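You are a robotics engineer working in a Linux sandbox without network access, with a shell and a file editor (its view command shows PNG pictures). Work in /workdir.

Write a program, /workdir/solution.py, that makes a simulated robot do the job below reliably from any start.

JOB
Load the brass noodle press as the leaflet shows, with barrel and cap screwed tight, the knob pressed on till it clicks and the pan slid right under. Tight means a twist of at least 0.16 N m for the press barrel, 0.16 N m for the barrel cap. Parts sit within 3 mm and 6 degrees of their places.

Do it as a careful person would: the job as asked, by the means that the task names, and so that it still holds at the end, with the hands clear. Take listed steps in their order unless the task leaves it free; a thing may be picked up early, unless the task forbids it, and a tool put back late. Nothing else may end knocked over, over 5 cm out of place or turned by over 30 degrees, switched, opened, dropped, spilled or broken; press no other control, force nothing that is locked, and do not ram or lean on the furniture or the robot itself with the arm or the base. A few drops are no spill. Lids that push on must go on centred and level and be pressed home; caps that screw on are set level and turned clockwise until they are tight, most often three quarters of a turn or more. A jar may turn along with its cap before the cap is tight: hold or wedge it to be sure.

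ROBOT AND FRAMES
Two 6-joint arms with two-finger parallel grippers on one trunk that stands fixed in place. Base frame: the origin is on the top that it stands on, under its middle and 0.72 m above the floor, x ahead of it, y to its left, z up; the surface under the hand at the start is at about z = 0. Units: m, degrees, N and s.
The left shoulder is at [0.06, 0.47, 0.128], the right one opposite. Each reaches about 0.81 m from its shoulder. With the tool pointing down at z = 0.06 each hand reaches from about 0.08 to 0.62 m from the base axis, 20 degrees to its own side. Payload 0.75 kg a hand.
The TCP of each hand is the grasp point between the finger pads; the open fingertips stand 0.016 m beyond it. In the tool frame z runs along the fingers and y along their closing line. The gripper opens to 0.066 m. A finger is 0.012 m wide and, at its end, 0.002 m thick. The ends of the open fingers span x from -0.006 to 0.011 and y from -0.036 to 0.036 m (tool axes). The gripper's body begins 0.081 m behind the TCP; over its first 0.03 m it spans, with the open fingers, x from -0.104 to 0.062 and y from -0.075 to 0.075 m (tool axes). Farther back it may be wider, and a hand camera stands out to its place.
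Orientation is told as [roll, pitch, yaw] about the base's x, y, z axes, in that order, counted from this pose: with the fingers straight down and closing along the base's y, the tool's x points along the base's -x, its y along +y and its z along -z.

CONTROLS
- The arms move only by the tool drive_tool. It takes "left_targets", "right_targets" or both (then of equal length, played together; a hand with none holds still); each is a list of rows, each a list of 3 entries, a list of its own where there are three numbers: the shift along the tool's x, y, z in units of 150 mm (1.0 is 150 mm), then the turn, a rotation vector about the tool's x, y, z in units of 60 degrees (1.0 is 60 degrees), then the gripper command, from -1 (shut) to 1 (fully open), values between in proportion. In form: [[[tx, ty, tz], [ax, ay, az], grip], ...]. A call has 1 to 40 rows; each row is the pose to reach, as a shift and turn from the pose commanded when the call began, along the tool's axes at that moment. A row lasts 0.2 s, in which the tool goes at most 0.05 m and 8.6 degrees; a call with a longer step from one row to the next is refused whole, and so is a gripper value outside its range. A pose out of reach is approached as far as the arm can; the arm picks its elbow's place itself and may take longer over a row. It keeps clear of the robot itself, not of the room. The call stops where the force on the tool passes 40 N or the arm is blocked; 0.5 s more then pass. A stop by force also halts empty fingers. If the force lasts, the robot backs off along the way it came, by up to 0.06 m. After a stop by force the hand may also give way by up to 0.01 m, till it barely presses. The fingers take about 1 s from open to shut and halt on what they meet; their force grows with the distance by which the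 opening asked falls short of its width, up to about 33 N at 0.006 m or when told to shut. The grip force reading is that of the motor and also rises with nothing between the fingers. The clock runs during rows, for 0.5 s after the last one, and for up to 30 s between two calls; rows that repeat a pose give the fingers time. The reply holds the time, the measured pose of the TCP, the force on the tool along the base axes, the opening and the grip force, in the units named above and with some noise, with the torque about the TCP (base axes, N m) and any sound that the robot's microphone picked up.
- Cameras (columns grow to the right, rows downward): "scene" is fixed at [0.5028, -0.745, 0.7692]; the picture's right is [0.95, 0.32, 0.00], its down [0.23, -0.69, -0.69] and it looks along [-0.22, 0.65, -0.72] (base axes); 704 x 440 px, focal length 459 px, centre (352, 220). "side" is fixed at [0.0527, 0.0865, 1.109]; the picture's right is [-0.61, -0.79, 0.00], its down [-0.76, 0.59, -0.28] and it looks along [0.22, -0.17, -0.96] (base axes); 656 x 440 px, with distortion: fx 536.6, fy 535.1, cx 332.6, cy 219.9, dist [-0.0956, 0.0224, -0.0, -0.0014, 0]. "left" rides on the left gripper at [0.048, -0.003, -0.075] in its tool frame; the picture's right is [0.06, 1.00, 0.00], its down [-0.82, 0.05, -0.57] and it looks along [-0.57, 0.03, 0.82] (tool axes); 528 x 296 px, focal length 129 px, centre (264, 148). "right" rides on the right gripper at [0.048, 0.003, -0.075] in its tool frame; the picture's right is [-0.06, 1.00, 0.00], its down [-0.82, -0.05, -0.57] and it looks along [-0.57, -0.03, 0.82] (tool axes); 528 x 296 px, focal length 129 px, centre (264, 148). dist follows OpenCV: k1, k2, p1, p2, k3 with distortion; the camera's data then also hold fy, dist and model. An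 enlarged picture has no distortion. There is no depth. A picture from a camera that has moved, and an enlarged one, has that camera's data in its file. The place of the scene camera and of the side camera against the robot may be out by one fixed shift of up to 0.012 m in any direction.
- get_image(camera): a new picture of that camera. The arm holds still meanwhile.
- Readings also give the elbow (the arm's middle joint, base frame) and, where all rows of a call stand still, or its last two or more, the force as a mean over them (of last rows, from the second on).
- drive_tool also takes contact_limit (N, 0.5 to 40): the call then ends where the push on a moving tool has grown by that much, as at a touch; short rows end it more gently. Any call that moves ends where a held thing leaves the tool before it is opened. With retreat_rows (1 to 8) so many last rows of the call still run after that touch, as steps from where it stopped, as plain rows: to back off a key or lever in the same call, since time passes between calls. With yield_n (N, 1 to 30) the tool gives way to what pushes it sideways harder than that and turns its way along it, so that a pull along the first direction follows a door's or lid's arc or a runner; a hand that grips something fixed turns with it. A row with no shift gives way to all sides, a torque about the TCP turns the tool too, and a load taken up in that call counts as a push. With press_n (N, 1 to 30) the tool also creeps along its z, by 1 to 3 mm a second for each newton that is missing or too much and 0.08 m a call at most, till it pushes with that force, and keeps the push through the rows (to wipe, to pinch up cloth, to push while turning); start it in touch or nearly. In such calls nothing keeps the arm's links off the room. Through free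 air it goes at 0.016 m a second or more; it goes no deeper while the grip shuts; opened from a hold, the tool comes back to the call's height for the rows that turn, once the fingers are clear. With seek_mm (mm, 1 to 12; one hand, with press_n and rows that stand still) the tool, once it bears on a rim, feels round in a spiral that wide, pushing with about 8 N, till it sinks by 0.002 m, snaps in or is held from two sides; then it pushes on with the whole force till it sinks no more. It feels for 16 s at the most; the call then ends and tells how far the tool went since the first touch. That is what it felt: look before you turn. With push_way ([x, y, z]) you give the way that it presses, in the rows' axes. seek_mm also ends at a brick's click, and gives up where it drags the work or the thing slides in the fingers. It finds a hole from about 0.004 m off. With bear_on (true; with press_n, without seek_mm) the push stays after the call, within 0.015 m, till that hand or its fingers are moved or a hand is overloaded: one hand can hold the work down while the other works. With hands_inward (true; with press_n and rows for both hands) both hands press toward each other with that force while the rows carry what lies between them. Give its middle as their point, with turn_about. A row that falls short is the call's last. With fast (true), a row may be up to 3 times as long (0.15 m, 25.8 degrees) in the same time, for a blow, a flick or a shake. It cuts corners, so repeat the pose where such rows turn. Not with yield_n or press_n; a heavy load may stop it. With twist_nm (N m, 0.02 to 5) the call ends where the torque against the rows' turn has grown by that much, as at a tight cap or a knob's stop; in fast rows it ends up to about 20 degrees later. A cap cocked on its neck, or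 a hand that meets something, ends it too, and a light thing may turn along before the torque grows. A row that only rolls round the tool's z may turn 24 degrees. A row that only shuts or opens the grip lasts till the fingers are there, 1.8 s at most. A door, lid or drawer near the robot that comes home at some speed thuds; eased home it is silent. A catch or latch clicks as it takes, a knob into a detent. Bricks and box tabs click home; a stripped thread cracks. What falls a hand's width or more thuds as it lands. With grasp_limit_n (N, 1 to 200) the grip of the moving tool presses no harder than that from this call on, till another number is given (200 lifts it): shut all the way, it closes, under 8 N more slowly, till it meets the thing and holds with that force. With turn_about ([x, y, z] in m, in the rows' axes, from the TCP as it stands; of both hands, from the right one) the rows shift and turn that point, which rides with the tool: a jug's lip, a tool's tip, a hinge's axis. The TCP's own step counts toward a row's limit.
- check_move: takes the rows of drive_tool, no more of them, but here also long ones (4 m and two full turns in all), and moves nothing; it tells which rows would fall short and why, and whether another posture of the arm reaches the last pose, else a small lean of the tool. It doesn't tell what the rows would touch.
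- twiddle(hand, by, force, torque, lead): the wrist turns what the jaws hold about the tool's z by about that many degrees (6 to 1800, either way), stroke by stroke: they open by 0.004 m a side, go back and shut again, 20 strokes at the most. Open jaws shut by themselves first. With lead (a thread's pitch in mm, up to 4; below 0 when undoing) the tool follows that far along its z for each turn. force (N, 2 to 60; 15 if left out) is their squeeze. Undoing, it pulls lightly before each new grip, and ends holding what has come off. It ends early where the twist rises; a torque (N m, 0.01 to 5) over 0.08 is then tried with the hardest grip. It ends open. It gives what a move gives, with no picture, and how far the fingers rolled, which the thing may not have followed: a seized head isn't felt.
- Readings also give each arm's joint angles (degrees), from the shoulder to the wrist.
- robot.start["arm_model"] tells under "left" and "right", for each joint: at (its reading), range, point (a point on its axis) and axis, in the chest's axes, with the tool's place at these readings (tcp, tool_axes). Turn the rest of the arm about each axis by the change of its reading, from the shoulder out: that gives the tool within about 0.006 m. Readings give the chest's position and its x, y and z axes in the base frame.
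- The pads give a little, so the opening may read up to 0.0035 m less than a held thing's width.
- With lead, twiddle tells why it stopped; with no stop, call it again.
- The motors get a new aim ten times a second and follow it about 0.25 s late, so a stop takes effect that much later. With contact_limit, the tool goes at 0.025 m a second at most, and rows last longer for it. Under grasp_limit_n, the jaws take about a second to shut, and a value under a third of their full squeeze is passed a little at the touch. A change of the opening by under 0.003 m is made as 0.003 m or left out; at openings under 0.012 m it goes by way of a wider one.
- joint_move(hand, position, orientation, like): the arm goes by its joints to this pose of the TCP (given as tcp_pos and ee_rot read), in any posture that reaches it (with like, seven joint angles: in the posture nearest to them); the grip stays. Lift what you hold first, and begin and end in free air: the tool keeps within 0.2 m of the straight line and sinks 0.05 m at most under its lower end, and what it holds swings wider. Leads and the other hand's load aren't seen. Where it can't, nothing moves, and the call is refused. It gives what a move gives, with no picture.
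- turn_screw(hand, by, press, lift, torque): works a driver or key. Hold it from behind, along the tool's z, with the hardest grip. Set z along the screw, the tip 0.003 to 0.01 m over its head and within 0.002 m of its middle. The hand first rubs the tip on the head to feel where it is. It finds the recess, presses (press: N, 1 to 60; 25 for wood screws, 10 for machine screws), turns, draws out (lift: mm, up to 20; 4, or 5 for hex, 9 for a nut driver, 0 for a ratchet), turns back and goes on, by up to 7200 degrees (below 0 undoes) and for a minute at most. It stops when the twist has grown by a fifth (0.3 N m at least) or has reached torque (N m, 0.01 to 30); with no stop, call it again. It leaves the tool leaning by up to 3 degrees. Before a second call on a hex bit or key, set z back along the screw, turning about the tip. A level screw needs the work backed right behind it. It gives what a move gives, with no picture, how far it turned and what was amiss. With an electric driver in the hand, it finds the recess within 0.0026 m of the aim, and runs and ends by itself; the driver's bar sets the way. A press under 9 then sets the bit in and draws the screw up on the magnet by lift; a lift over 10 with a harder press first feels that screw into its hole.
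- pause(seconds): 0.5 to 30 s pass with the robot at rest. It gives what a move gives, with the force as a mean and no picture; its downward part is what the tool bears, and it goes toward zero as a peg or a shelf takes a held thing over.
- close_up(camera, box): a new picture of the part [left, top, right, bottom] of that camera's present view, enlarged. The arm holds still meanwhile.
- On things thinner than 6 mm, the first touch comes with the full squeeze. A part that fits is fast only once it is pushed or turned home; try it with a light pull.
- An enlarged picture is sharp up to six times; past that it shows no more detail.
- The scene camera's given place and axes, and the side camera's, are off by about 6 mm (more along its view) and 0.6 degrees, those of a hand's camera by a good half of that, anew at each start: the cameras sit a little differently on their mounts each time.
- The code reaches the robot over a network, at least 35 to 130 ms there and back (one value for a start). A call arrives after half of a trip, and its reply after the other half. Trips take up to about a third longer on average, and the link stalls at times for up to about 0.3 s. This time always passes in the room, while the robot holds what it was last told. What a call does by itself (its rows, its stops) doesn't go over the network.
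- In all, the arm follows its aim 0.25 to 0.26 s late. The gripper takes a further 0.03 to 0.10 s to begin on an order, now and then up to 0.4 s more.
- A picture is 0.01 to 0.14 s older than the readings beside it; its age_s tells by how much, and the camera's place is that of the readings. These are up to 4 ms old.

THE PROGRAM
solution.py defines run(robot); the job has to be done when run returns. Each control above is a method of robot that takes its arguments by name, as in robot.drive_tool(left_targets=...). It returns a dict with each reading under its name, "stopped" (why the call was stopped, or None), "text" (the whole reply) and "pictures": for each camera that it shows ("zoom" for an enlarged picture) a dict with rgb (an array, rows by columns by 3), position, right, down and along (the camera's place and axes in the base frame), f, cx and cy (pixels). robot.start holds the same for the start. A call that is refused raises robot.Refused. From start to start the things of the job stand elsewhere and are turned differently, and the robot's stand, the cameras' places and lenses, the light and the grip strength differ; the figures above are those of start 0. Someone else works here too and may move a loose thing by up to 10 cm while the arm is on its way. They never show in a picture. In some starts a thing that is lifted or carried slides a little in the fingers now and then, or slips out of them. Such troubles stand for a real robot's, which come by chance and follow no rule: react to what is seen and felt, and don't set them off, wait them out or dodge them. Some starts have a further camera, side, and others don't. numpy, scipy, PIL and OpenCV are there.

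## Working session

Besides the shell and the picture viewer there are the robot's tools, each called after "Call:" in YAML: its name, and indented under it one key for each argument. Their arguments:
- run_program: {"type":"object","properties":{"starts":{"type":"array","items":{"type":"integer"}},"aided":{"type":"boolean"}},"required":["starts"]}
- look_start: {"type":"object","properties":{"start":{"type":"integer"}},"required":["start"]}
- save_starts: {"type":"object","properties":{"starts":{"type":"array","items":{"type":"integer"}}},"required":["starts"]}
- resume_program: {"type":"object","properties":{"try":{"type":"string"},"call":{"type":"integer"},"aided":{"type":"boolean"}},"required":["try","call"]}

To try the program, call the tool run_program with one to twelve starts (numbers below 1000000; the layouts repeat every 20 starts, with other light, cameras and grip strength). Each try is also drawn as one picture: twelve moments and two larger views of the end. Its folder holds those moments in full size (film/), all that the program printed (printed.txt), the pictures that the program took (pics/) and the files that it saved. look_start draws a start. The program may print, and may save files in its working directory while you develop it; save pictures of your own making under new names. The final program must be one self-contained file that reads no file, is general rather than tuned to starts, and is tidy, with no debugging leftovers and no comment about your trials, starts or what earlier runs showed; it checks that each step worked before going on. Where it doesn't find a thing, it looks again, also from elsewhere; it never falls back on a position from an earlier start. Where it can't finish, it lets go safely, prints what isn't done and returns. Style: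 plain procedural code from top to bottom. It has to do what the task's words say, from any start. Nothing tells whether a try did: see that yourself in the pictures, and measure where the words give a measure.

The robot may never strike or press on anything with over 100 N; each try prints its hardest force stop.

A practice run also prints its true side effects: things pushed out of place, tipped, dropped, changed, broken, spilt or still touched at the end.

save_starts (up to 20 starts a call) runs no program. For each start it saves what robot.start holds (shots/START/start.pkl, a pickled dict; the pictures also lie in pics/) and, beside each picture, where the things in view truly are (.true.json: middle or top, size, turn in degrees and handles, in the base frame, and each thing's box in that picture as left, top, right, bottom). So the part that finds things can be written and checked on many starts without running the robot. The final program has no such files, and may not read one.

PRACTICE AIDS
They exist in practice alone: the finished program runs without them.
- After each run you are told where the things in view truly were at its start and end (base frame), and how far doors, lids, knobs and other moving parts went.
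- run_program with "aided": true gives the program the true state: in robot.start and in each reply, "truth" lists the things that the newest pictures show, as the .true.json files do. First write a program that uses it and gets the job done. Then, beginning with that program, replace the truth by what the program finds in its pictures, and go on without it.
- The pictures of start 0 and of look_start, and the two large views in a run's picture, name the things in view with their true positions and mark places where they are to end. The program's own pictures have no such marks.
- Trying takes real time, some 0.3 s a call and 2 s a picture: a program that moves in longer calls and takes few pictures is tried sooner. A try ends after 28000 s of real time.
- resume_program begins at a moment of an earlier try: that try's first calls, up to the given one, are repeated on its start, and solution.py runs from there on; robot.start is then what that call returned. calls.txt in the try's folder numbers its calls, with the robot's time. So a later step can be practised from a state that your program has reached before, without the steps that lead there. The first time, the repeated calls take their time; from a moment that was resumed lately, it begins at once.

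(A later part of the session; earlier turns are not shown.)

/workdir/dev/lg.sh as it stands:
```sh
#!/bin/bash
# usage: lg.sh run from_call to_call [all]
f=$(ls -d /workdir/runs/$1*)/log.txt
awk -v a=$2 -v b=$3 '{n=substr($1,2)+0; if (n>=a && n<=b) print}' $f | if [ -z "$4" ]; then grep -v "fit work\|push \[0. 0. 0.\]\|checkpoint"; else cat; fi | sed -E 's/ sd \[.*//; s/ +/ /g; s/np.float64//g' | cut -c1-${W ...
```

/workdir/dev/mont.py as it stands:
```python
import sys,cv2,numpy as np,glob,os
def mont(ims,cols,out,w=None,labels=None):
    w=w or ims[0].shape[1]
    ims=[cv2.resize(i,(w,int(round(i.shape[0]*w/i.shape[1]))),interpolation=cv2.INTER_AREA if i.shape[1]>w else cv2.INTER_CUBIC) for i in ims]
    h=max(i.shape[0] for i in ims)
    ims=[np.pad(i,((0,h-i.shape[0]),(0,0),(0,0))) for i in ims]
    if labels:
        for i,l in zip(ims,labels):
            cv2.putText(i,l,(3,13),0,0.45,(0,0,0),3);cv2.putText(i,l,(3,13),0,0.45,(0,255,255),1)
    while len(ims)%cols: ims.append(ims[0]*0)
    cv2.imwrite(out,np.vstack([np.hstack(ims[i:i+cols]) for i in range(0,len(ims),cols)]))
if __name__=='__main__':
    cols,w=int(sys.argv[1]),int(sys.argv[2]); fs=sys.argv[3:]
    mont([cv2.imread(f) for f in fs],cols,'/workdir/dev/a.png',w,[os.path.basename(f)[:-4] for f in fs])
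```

View /workdir/dev/a.png

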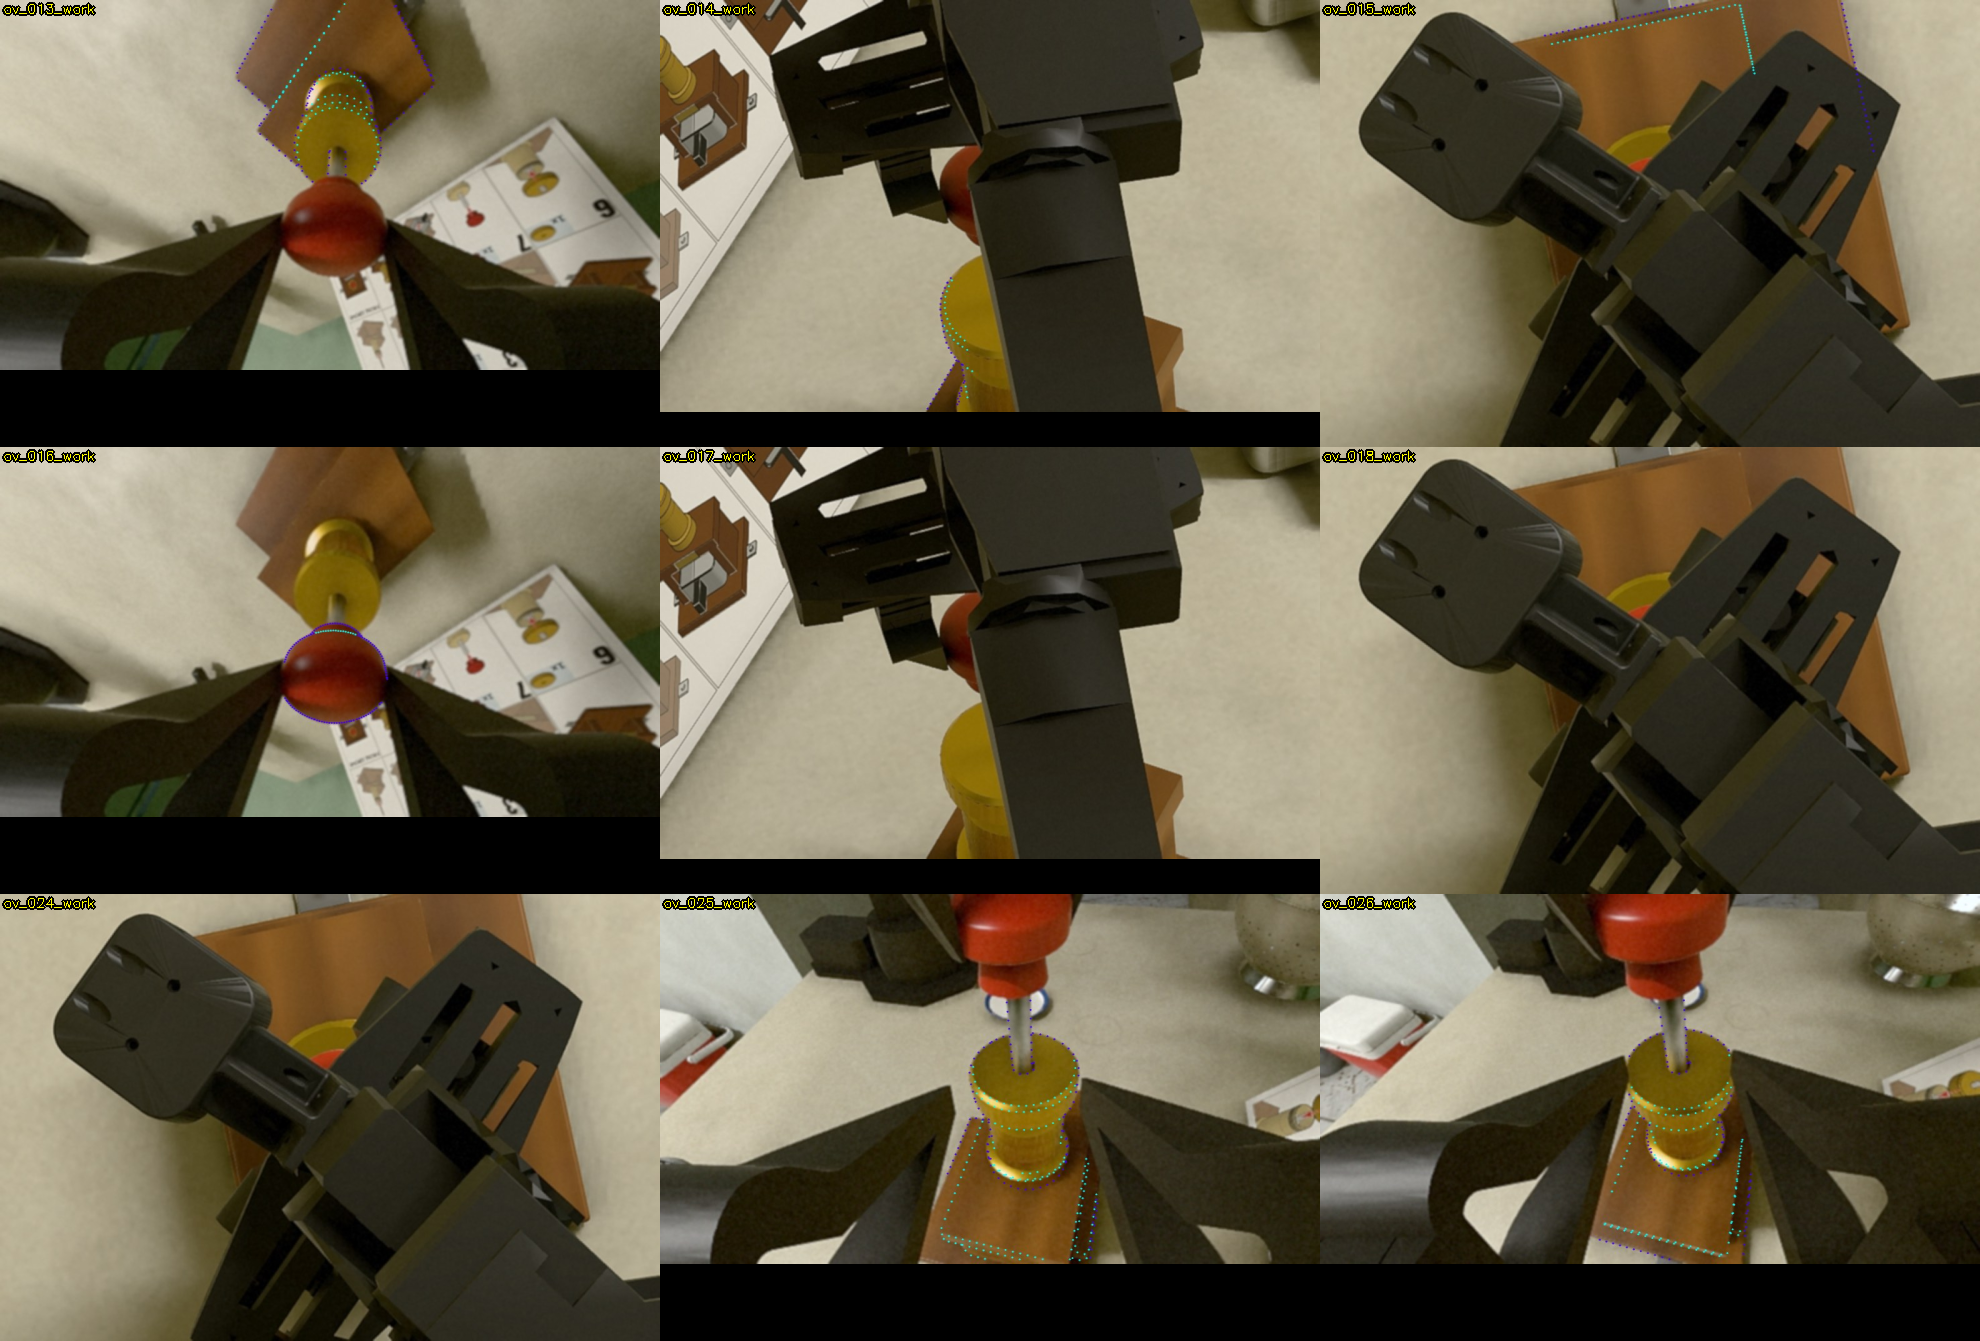

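```bash
cd /workdir && W=150 dev/lg.sh 050_start63 66 150 all; for r in runs/046_start6[4578] runs/050_start*; do echo == $r; awk '/===== /{n=$4} /fit work/{l=$0; ln=NR} /creep|PRINT|ENDS|fit (die|dough|barrel|piston|cap|knob)/{ if (NR==ln+1) {split(l,a," "); s[n]=s[n] " " a[5] "/" a[6]} } END{for(k in s) print k, s[k]}' $r/log.txt | sort | cut -c1-200; done
```

```text
[68 108s] creep [-0.8 -0.37 12.17] -> [ 0.29 0.53 -1.29] rot [-0.91 -0.67 -1.23] in 5 elbow 59
[69 108s] fit die cup 0.88 n100 moved [-0.04 -0.25 -0.15] [-0.1 0.09 -1.74]
[73 112s] creep [0.3 0.75 6.86] -> [-0.19 -0.42 0.06] rot [-0.81 -0.75 0.55] in 4 elbow 59
[74 114s] GRASP die cup left opening 36.6 est [111.65 -19.3 8.85] truth ([0.441, 0.08, 0.009], 0, -133.0) tilt 1
[76 116s] fit work 0.75 n87 moved [ 1.63 -1.21 1.87] [0.24 0.12 0.01]
[76 116s] ENDS die cup lean 1 ['0.53', '0.07'] 
[78 119s] fit work 0.90 n165 moved [0.09 0.02 0.3 ] [-0.12 0.25 -0.09]
[79 119s] fit work 0.91 n52 moved [ 0.51 -0.33 -0.38] [0.08 0.2 0.09]
[80 119s] fit work 0.81 n90 moved [-0.14 -0.13 -0.13] [ 0.09 -0.14 -0.02]
[80 119s] fit work 0.41 n71 moved [-0.27 1.79 1.41] [1.72 1.12 0.02]
[80 119s] fit work 0.45 n73 moved [-0.64 2.52 2.8 ] [4.68 2.81 0.12]
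[84 123s] creep [-0.86 1.04 6.22] -> [ 0.09 0.15 -0.1 ] rot [-0.57 -0.32 0. ] in 3 elbow 84
[85 123s] fit work 0.87 n164 moved [ 0.09 -0.4 0.48] [-0.06 0.24 -0.11]
[86 123s] fit work 0.92 n61 moved [ 0.39 -0.26 -0.26] [0.07 0.17 0.09]
[87 123s] fit work 0.82 n91 moved [-0.12 -0.12 -0.13] [ 0.09 -0.13 -0.01]
[87 123s] fit work 0.46 n71 moved [0.19 0.13 0.55] [-0.36 -0.28 -0.03]
[87 123s] fit work 0.46 n69 moved [0.07 0.32 0.7 ] [-0.84 -0.67 -0.07]
[95 131s] creep [ 0.3 0.58 15.27] -> [0.2 0.16 4.43] rot [-1.36 -0.13 0.33] in 8 elbow 85
[96 131s] fit work 0.90 n130 moved [ 0.1 -0.27 0.69] [-0.1 0.19 -0.12]
[97 131s] fit work 0.92 n65 moved [ 0.36 -0.25 -0.26] [0.07 0.16 0.09]
[98 131s] fit work 0.82 n93 moved [-0.16 -0.11 -0.16] [ 0.09 -0.16 -0.01]
[98 131s] fit work 0.51 n40 moved [-0.17 0.76 0.51] [-0.35 -0.15 -0.01]
[98 131s] fit work 0.49 n41 moved [-0.22 0.87 0.62] [-0.34 -0.19 -0.01]
[100 134s] fit work 0.91 n172 moved [ 0.29 -0.15 0.54] [-0.07 0.18 -0.07]
[101 134s] fit work 0.91 n53 moved [ 0.52 -0.34 -0.41] [0.08 0.2 0.09]
[102 134s] fit work 0.82 n92 moved [-0.05 -0.13 -0.1 ] [ 0.1 -0.09 -0. ]
[102 134s] fit work 0.32 n75 moved [ 0.55 -0.55 -0.41] [0.67 0.46 0.06]
[102 134s] fit work 0.53 n75 moved [ 4.87 -8.2 -7.77] [ 6.86 4.24 -0.02]
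[105 139s] creep [1.81 0.36 5.65] -> [-0.24 0.57 -0.1 ] rot [-0.17 0.24 0.29] in 2 elbow 93
[106 139s] fit work 0.71 n174 moved [0.04 0.04 0.01] [-0.22 0.22 -0.14]
[107 139s] fit work 0.88 n76 moved [ 0.33 -0.26 -0.28] [0.04 0.13 0.06]
[108 139s] fit work 0.80 n73 moved [-0.21 -0.15 -0.19] [ 0.09 -0.2 -0.04]
[108 139s] fit work 0.79 n74 moved [-0.35 0.17 0.15] [ 1.12 0.68 -0.04]
[117 147s] creep [-0.56 0.93 15.36] -> [ 1.11 -2.48 5.19] rot [-0.05 0.3 0.18] in 9 elbow 94
[118 147s] fit work 0.70 n168 moved [ 0.22 -0.21 0.17] [-0.14 0.19 -0.12]
[119 147s] fit work 0.87 n76 moved [ 0.36 -0.31 -0.4 ] [0.03 0.12 0.05]
[120 147s] fit work 0.81 n73 moved [-0.19 -0.11 -0.18] [ 0.09 -0.19 -0.03]
[120 147s] fit work 0.41 n81 moved [ 0.58 -0.36 -0.1 ] [2.59 1.49 0.01]
[120 147s] fit work 0.74 n84 moved [ 2.98 -4.67 0.4 ] [10.56 6.1 -0.3 ]
[123 152s] fit work 0.77 n235 moved [ 0.17 -0.2 0.27] [-0.19 0.25 -0.09]
[124 152s] fit work 0.92 n77 moved [ 0.34 -0.3 -0.28] [0.04 0.14 0.06]
[125 152s] fit work 0.80 n74 moved [-0.28 -0.08 -0.14] [ 0.1 -0.16 -0.03]
[125 152s] fit die cup 0.67 n38 moved [-2.22 4.54 3.27] [ 3. 0.82 -0.05]
[125 152s] fit die cup 0.86 n45 moved [-3.92 6.99 0.38] [ 8.58 3.19 -0.15]
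[125 152s] ENDS die cup lean 21 ['0.04', '0.05'] 
[125 152s] INSPECT die cup True [-1.91 3.27 92.36] 21.3 truth ([0.329, 0.102, 0.101], 23, -164.0)
[125 152s] PRINT Setback: the die cup does not seem to sit in its place.
[126 154s] push [0. 0. 0.] read [0.1, -1.6, 0.1] None z 152.1
[132 165s] fit work 0.80 n181 moved [-0.51 -0.16 -0.2 ] [-0.09 0.01 0.07]
[133 165s] fit work 0.68 n84 moved [ 0.41 -0.37 -0.39] [0.07 0.15 0.12]
[134 165s] fit work 0.85 n306 moved [-0.06 -0.11 -0.07] [0.16 0.04 0.03]
[134 165s] fit die cup 0.23 n200 moved [ 3.74 -1.12 -4.91] [ 3.04 -1.65 0.1 ]
[134 165s] fit die cup 0.23 n200 moved [ 3.74 -1.12 -4.91] [ 3.04 -1.65 0.1 ]
[134 165s] fit die cup 0.37 n137 moved [ 1.27 -1.19 -1.57] [ 4.11 0.54 -0.2 ]
[134 165s] ENDS die cup lean 4 ['0.11', '0.18'] 
[134 165s] INSPECT die cup True [ 1.28 -1.18 95.43] 4.1 truth ([0.329, 0.102, 0.101], 23, -164.0)
[134 165s] PLAN die cup left 19 0.0 None 0.8s
[136 169s] fit die cup 0.77 n31 moved [-1.91 3.8 0.19] [0.08 0.05 0.4 ]
[136 169s] fit die cup 0.07 n92 moved [3.67 0.19 0.04] [-0.05 -0.04 -0.76]
[136 169s] ENDS die cup lean 4 ['0.07', '0.07'] 
[137 171s] RESYNC left [ 0.26 2.25 -1.04 -0.12 0.09 0.61] [ 0.2 -1.4 1.5] at [325.34 98.96 162.07] ['put_in', 'fetch', 'take', 'reach_round', 'travel'
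[138 171s] fit die cup 0.80 n31 moved [-0.45 0.55 0.18] [-0.05 -0.05 -1.15]
[142 174s] creep [-4.68 2.53 18.93] -> [ 0.7 -0.26 -0.46] rot [-0.03 -1.27 0.73] in 4 elbow 74
[143 174s] fit die cup 0.78 n34 moved [-0.78 1.11 0.66] [ 0.07 -0.12 0.22]
[146 177s] creep [ 1.5 -1.35 13.47] -> [-0.13 -1.09 0.63] rot [ 0.79 -0.52 0.77] in 3 elbow 75
[147 177s] fit die cup 0.83 n39 moved [ 0.05 0.42 -0.24] [-0. -0.14 -0.9 ]
[150 179s] creep [-0.13 -1.5 8.86] -> [-0.34 0.29 0.16] rot [ 1.21 -0.4 1.6 ] in 3 elbow 76
== runs/046_start64
barrel  0.44/n170 0.62/n164 0.56/n164 0.62/n175 0.81/n144 0.80/n75
cap  0.87/n130 0.87/n128 0.86/n129 0.81/n98 0.61/n91 0.78/n116
die  0.68/n90 0.48/n81 0.87/n89
dough  0.84/n122 0.88/n105 0.71/n66
knob  0.78/n127 0.83/n119
piston  0.78/n201 0.82/n185 0.51/n114
== runs/046_start65
barrel  0.82/n119 0.75/n241 0.73/n218 0.70/n214 0.63/n195 0.83/n82 0.83/n57
cap  0.92/n237 0.92/n224 0.81/n200 0.82/n158 0.70/n74 0.87/n100
die  0.71/n138 0.38/n128 0.87/n107
dough  0.93/n188 0.92/n179 0.79/n89
knob  0.69/n271 0.78/n261
piston  0.88/n493 0.89/n469 0.59/n91
== runs/046_start67
barrel  0.84/n104 0.83/n107 0.83/n104 0.75/n102 0.71/n91 0.93/n62 0.84/n74
cap  0.87/n262 0.84/n263 0.87/n249 0.80/n170 0.73/n154 0.87/n117
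die  0.69/n127 0.32/n123 0.61/n128
dough  0.85/n232 0.82/n230 0.68/n176
knob  0.64/n312 0.60/n294
piston  0.80/n615 0.83/n582 0.68/n220
== runs/046_start68
barrel  0.55/n224 0.63/n203 0.61/n203 0.59/n192 0.83/n123 0.85/n60
cap  0.86/n238 0.85/n242 0.78/n217 0.74/n147 0.69/n155 0.82/n94
die  0.44/n108 0.59/n78 0.70/n157
dough  0.76/n133 0.76/n120 0.80/n184
knob  0.75/n263 0.70/n251
piston  0.90/n511 0.91/n491 0.63/n219
== runs/050_start60
barrel  0.74/n176 0.76/n172 0.69/n167 0.65/n112 0.76/n70 0.80/n64
cap  0.80/n135 0.88/n199 0.86/n193 0.84/n190 0.80/n142 0.68/n175 0.83/n99
die  0.55/n88 0.53/n144 0.44/n135 0.81/n165
dough  0.70/n216 0.79/n190 0.76/n207
knob  0.96/n180 0.87/n234 0.87/n228
pan  0.70/n93
piston  0.89/n201 0.91/n637 0.91/n591 0.74/n236
== runs/050_start61
barrel  0.63/n321 0.67/n301 0.67/n264 0.73/n268 0.78/n129 0.85/n56
cap  0.78/n119 0.87/n163 0.80/n159 0.71/n125 0.76/n100 0.79/n129 0.85/n87
die  0.90/n85 0.67/n119 0.32/n103 0.92/n80
dough  0.82/n153 0.79/n142 0.85/n94
knob  0.85/n236 0.95/n214
pan  0.74/n51
piston  0.84/n441 0.86/n415 0.72/n160
== runs/050_start63
barrel  0.80/n190 0.74/n179 0.77/n171 0.65/n172 0.70/n189 0.83/n76
cap  0.75/n131 0.83/n126 0.81/n110 0.80/n104 0.80/n78 0.79/n90 0.82/n110
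die  0.75/n87 0.45/n73 0.46/n69 0.53/n75 0.79/n74 0.80/n74 0.85/n306 0.79/n89 0.70/n83 0.49/n79 0.83/n82
dough  0.89/n78 0.82/n61 0.79/n85
knob  0.85/n125 0.87/n118 0.60/n232 0.75/n418 0.85/n366
pan  0.61/n69
piston  0.86/n310 0.92/n242 0.87/n167
== runs/050_start72
barrel  0.60/n282 0.70/n266 0.65/n259 0.70/n147 0.83/n129 0.83/n76
cap  0.84/n139 0.70/n175 0.86/n165 0.82/n138 0.81/n103 0.72/n109 0.80/n118
die  0.88/n86 0.71/n113 0.57/n111 0.69/n123
dough  0.86/n163 0.90/n155 0.67/n102
knob  0.68/n137 0.60/n157 0.73/n234 0.78/n347 0.78/n337
pan  0.58/n80
piston  0.91/n437 0.90/n392 0.65/n111
== runs/050_start73
barrel  0.83/n133 0.59/n200 0.61/n187 0.60/n186 0.64/n190 0.80/n125 0.82/n75
cap  0.83/n137 0.74/n242 0.84/n224 0.82/n231 0.72/n158 0.69/n126 0.85/n131
die  0.76/n93 0.68/n132 0.70/n146 0.71/n124 0.64/n142 0.67/n124 0.70/n146 0.69/n122 0.72/n147 0.82/n75 0.71/n92 0.73/n91 0.67/n135 0.68/n145 0.74/n143
dough  0.78/n134 0.89/n120 0.73/n134
knob  0.80/n230 0.95/n210
pan  0.56/n129
piston  0.78/n533 0.78/n512 0.60/n161
== runs/050_start74
barrel  0.73/n280 0.75/n257 0.76/n246 0.70/n135 0.81/n115 0.83/n72
cap  0.87/n127 0.81/n205 0.84/n183 0.80/n178 0.81/n133 0.71/n144 0.82/n113
die  0.77/n84 0.65/n120 0.39/n110 0.76/n128
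dough  0.70/n196 0.91/n119 0.92/n96 0.76/n132
knob  0.94/n223 0.89/n225
pan  0.69/n74
piston  0.84/n602 0.80/n573 0.66/n222
```

```bash
cd /workdir && for r in runs/046_start6[4578] runs/050_start* runs/037_start4[39] runs/037_start50; do echo == $r; grep -h "PLAN\|SURVEY.*stand.*\]$" $r/log.txt | grep PLAN | sed -E 's/^\[[^]]*\] PLAN //; s/ [0-9.]+s$//; s/array//; s/np.float64//; s/(\.[0-9])[0-9]+/\1/g' | tr '\n' ';'; echo; done
```

```text
== runs/046_start64
die cup right 15 22.5 None;dough right 14 14.9 None;barrel left 19 52.5 (([ 0.0, -0.1,  0.  ]), (0.0));barrel left 2 -75.0 None;piston right 15 22.5 None;cap right 15 22.5 None;knob right 15 22.5 None;pan right 15 22.5 None;
== runs/046_start65
die cup right 13 7.4 None;dough right 15 22.5 None;barrel left 24 90.0 (([0.1, 0.1, 0.0]), (94.6));barrel left 19 52.5 None;piston right 15 22.5 None;cap right 15 22.5 None;knob right 15 22.5 None;pan right 15 22.5 None;
== runs/046_start67
die cup right 12 0.0 None;dough right 14 14.9 None;barrel left 0 -90.0 (([0.2, 0.1, 0.0]), (94.6));barrel left 19 52.5 None;piston right 14 14.9 None;cap right 14 14.9 None;knob right 14 14.9 None;pan right 15 22.5 None;
== runs/046_start68
die cup left 14 14.9 None;dough left 14 14.9 None;barrel left 19 52.5 None;piston right 14 14.9 None;cap right 13 7.4 None;knob right 14 14.9 None;pan right 14 14.9 None;
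== runs/050_start60
die cup left 20 7.4 None;dough left 20 7.4 None;barrel left 10 -67.5 None;piston right 19 0.0 (([0.1, 0.  , 0.  ]), (0.0));piston right 24 37.5 None;piston left 22 22.5 None;cap left 23 29.9 None;knob right 19 0.0 (([0.1, 0.  , 0.  ]), (0.0));knob right 24 37.5 None;pan right 16 -22.5 None;
== runs/050_start61
die cup left 20 7.4 None;die cup left 20 7.4 None;dough left 20 7.4 None;barrel left 26 52.5 None;piston right 21 14.9 None;cap right 20 7.4 None;knob right 20 7.4 None;pan right 13 -45.0 None;
== runs/050_start63
die cup left 19 0.0 None;die cup left 19 0.0 None;dough left 19 0.0 None;barrel left 26 52.5 None;piston left 25 45.0 None;cap left 19 0.0 None;knob left 21 14.9 None;knob right 27 59.9 None;pan right 17 -14.9 None;
== runs/050_start72
die cup left 20 7.4 None;dough left 21 14.9 None;barrel left 28 67.5 None;piston left 24 37.5 None;cap left 23 29.9 None;knob left 25 45.0 None;knob right 24 37.5 None;pan right 15 -29.9 None;
== runs/050_start73
die cup right 20 7.4 None;die cup right 20 7.4 None;dough right 21 14.9 None;barrel left 31 90.0 (([0.1, 0.2, 0.0]), (94.6));barrel left 26 52.5 None;barrel right 11 -59.9 None;piston right 24 37.5 None;cap right 22 22.5 None;cap right 22 22.5 None;knob right 22 22.5 None;pan right 15 -29.9 None;
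== runs/050_start74
die cup right 20 7.4 None;dough left 21 14.9 (([ 0.1 , -0.0,  0.  ]), (0.0));dough left 23 29.9 None;barrel left 27 59.9 None;piston right 22 22.5 None;cap right 22 22.5 None;knob right 22 22.5 None;pan right 15 -29.9 None;
== runs/037_start43
die cup left 12 0.0 None;dough left 12 0.0 None;barrel left 19 52.5 None;piston left 18 45.0 None;piston left 13 7.4 None;cap left 12 0.0 None;knob left 14 14.9 None;pan right 17 37.5 None;
== runs/037_start49
die cup right 12 0.0 None;dough left 12 0.0 (([0.1, 0.0, 0.  ]), (0.0));dough left 15 22.5 None;barrel left 19 52.5 None;piston right 14 14.9 None;cap right 14 14.9 None;cap right 14 14.9 None;knob right 15 22.5 None;pan right 15 22.5 None;
== runs/037_start50
die cup left 13 7.4 None;dough left 18 45.0 None;barrel left 2 -75.0 None;piston left 15 22.5 None;cap left 16 29.9 None;knob right 12 0.0 (([ 0.1, -0.1,  0.  ]), (0.0));knob right 15 22.5 None;pan right 2 -75.0 (([0.1, 0.0, 0.  ]), (0.0));pan right 6 -45.0 None;
```

```bash
cd /workdir && grep -h "INSPECT piston\|INSPECT dough" runs/046_start6[4578]/log.txt runs/050_start*/log.txt | sed -E 's/ +/ /g' | cut -c1-150; W=170 dev/lg.sh 050_start73 296 366; W=170 dev/lg.sh 050_start73 626 660
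```

```text
[155 163s] INSPECT dough True [-0.57 0.23 93.55] 1.6 truth ([0.38, -0.049, 0.116], 0, -28.0)
[421 414s] INSPECT piston True [ 0.38 2.38 137.33] 0.4 truth ([0.379, -0.049, 0.182], 0, 60.0)
[151 161s] INSPECT dough True [ 0.55 -0.33 93.34] 0.7 truth ([0.331, -0.001, 0.116], 0, -44.0)
[423 421s] INSPECT piston True [ 0.21 -0.29 137.96] 0.1 truth ([0.33, 0.0, 0.182], 0, 89.0)
[154 158s] INSPECT dough True [-0.25 -0.03 93.4 ] 0.8 truth ([0.33, -0.05, 0.116], 0, 24.0)
[442 442s] INSPECT piston True [ -0.11 -0.29 139.11] 0.4 truth ([0.33, -0.05, 0.182], 0, -59.0)
[153 162s] INSPECT dough True [-0.58 -0.64 93.65] 0.8 truth ([0.28, -0.051, 0.116], 0, -127.0)
[399 382s] INSPECT piston True [ 0.51 -0.43 138.87] 0.1 truth ([0.28, -0.051, 0.182], 0, 113.0)
[155 177s] INSPECT dough True [-1.79 0.61 93.19] 3.3 truth ([0.38, 0.049, 0.116], 0, 14.0)
[490 528s] INSPECT piston True [ 0.85 -0.37 138.26] 0.3 truth ([0.38, 0.05, 0.182], 0, -150.0)
[478 548s] INSPECT dough True [-0.44 -1.42 93.43] 0.4 truth ([0.18, -0.051, 0.116], 0, -79.0)
[722 775s] INSPECT piston True [ -0.16 0.92 138.68] 0.7 truth ([0.18, -0.049, 0.182], 0, 30.0)
[232 249s] INSPECT dough True [ 0.4 0.18 93.17] 1.1 truth ([0.331, 0.1, 0.116], 0, 23.0)
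[475 474s] INSPECT piston True [ -0.61 0.4 139.47] 1.0 truth ([0.33, 0.1, 0.182], 0, -2.0)
[148 179s] INSPECT dough True [-0.61 1.13 93.39] 1.4 truth ([0.33, 0.001, 0.116], 0, 102.0)
[385 400s] INSPECT piston True [ 0.51 -0.58 138.87] 0.7 truth ([0.331, -0.001, 0.182], 0, -96.0)
[303 310s] INSPECT dough True [ 0.9 -0.5 93.29] 0.8 truth ([0.381, -0.05, 0.116], 0, 103.0)
[628 644s] INSPECT piston True [ 1.06 0.33 138.37] 0.9 truth ([0.381, -0.05, 0.182], 0, -23.0)
[194 234s] INSPECT dough True [ 0.66 0.91 93.1 ] 0.7 truth ([0.381, -0.049, 0.116], 0, 54.0)
[440 457s] INSPECT piston True [ 0.98 -0.3 138.45] 0.3 truth ([0.381, -0.05, 0.182], 0, -95.0)
[303 310s] fit dough 0.92 n213 moved [ 0.9 -0.51 0.09] [-0.69 0.4 0.03]
[303 310s] fit dough 0.91 n213 moved [-0.06 -1.07 -2.24] [-2.72 0.54 -0.48]
[303 310s] INSPECT dough True [ 0.9 -0.5 93.29] 0.8 truth ([0.381, -0.05, 0.116], 0, 103.0)
[303 310s] DONE dough truth ([0.381, -0.05, 0.116], 0, 103.0)
[303 310s] ===== barrel cpu 71
[303 310s] PLAN barrel left 31 90.0 (array([0.14, 0.24, 0.03]), (94.6)) 24.4s
[306 342s] fit barrel 0.88 n135 moved [-0.06 -1.47 1.77] [-0.01 0.62 0.51]
[306 342s] fit barrel 0.88 n135 moved [-0.06 -1.47 1.77] [-0.01 0.62 0.51]
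[308 344s] fit barrel 0.89 n133 moved [ 0.39 -1.54 -0.36] [-0.01 0.23 -0.07]
[313 348s] creep [ 1.32 2.25 18.5 ] -> [ 0.05 0.24 -0.41] rot [-0.56 -0.13 0.38] in 5 elbow 75
[314 348s] fit barrel 0.89 n129 moved [-0.43 1.26 0.41] [-0.01 0.03 0.01]
[321 353s] creep [ 0.48 -1.04 44.23] -> [-0.08 -0.01 0.06] rot [-0.44 -0.37 0.49] in 7 elbow 79
[322 353s] fit barrel 0.83 n137 moved [ 0.23 -0.39 -0.17] [-0.02 0.14 -0.06]
[326 356s] creep [-0.3 0.44 8.36] -> [-0.13 0.18 -1.08] rot [-0.41 -0.31 0.56] in 4 elbow 80
[327 358s] GRASP barrel left opening 45.2 est [ 38.25 242.08 26.19] truth ([0.416, 0.193, 0.026], 95, 8.0) tilt 5
[336 369s] creep [-0.32 1.4 14.61] -> [ 0.13 -0.42 6.19] rot [-0.3 0.09 -0.05] in 4 elbow 125
[338 372s] PLAN barrel left 26 52.5 None 0.7s
[340 375s] fit barrel 0.82 n121 moved [1.81 4.93 2.05] [0.8 0. 0.15]
[340 375s] fit barrel 0.82 n117 moved [-0.47 1.28 2.2 ] [ 0.83 -0.01 0.14]
[342 379s] fit barrel 0.41 n127 moved [ 1.49 -0.9 -0.46] [ 0.05 0.01 -0.87]
[347 383s] creep [-2.17 -0.6 15.88] -> [ 0.25 0.27 -0.97] rot [ 0.09 -0.36 0.9 ] in 5 elbow 97
[348 383s] fit barrel 0.43 n128 moved [-0.88 -1.28 -0.28] [ 0.11 -0. -0.07]
[355 389s] creep [ 1.2 1.54 44.48] -> [-0.68 -0.31 -0.66] rot [-0.72 0.27 0.77] in 7 elbow 99
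[356 389s] fit barrel 0.41 n125 moved [-0.29 0.33 -0.08] [ 0.09 -0.03 -0.31]
[360 392s] creep [-0.1 -0.65 7.5 ] -> [0.18 0.31 0.18] rot [-0.62 0.1 1.17] in 4 elbow 99
[361 394s] GRASP barrel left opening 45.2 est [-246.92 254.37 26.84] truth ([0.132, 0.203, 0.026], 95, -44.0) tilt 42
[364 399s] <drive_tool> stopped in row 8 (left hand): the held thing left the tool; the commanded pose is now the measured one STOPPED keys=[]
[364 399s] RESYNC left [ 23.95 4.72 -13.04 -25.17 -42.05 26.96] [-0.1 1.2 -1.8] at [132.31 61.98 104.76] ['fit_part', 'put_in', 'fetch', 'carry', 'travel', 'follow', 'dri
[364 399s] PRINT Setback: the barrel slipped out of the fingers.
[628 644s] fit piston 0.91 n316 moved [1.06 0.32 0.37] [ 0.75 -0.49 -0.02]
[628 644s] fit piston 0.91 n316 moved [ 0.3 0.02 -1.84] [ 0.74 -1.02 -0.06]
[628 644s] INSPECT piston True [ 1.06 0.33 138.37] 0.9 truth ([0.381, -0.05, 0.182], 0, -23.0)
[628 644s] DONE piston truth ([0.381, -0.05, 0.182], 0, -23.0)
[628 644s] ===== cap cpu 125
[628 644s] PLAN cap right 22 22.5 None 1.3s
[630 650s] fit cap 0.93 n133 moved [-0.84 -1.27 -0.47] [-0.19 0.04 -1.14]
[630 650s] fit cap 0.93 n133 moved [ 0.11 0.41 -0.46] [-0.2 0.05 -0.96]
[630 650s] ENDS cap lean 0 ['0.53', '-0.06'] 
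[632 652s] fit cap 0.88 n136 moved [1.09 1.87 0.06] [ 0.11 -0.05 0.58]
[635 654s] creep [-0.3 -3.32 11.09] -> [-1.1 0.12 0.47] rot [ 0.82 0.55 -0.69] in 3 elbow 117
[636 654s] fit cap 0.90 n138 moved [-0.1 -0.57 1.48] [ 0.08 -0.06 -0.63]
[640 658s] creep [-0.99 0.7 15.56] -> [ 0.22 -0.48 -0.06] rot [ 0.44 0.22 -0.17] in 4 elbow 118
[641 658s] fit cap 0.81 n140 moved [-0.02 -0.31 -0.27] [-0.14 0.01 -0.6 ]
[645 661s] creep [ 0.24 -0.2 8.2 ] -> [0.46 0.25 0.13] rot [0.39 0.5 0.59] in 4 elbow 118
[646 663s] GRASP cap right opening 55.4 est [-140.09 -31.27 9.51] truth ([0.241, -0.082, 0.009], 0, -173.0) tilt 22
[647 665s] <drive_tool> stopped in row 7 (right hand): the held thing left the tool; the commanded pose is now the measured one STOPPED keys=[]
[647 665s] RESYNC right [ 0.06 -0.6 -0.25 -0.14 -0.01 0.06] [-1.5 -2.2 -0.9] at [249. -83.31 64.97] ['put_in', 'fetch', 'take', 'lift', 'go_straight', 'follow', 'drive', 
[647 665s] PRINT Setback: the cap slipped out of the fingers.
```

```bash
cd /workdir && python3 dev/mont.py 2 990 runs/050_start73/ov_01[5789]*
```

```text
(no output)
```

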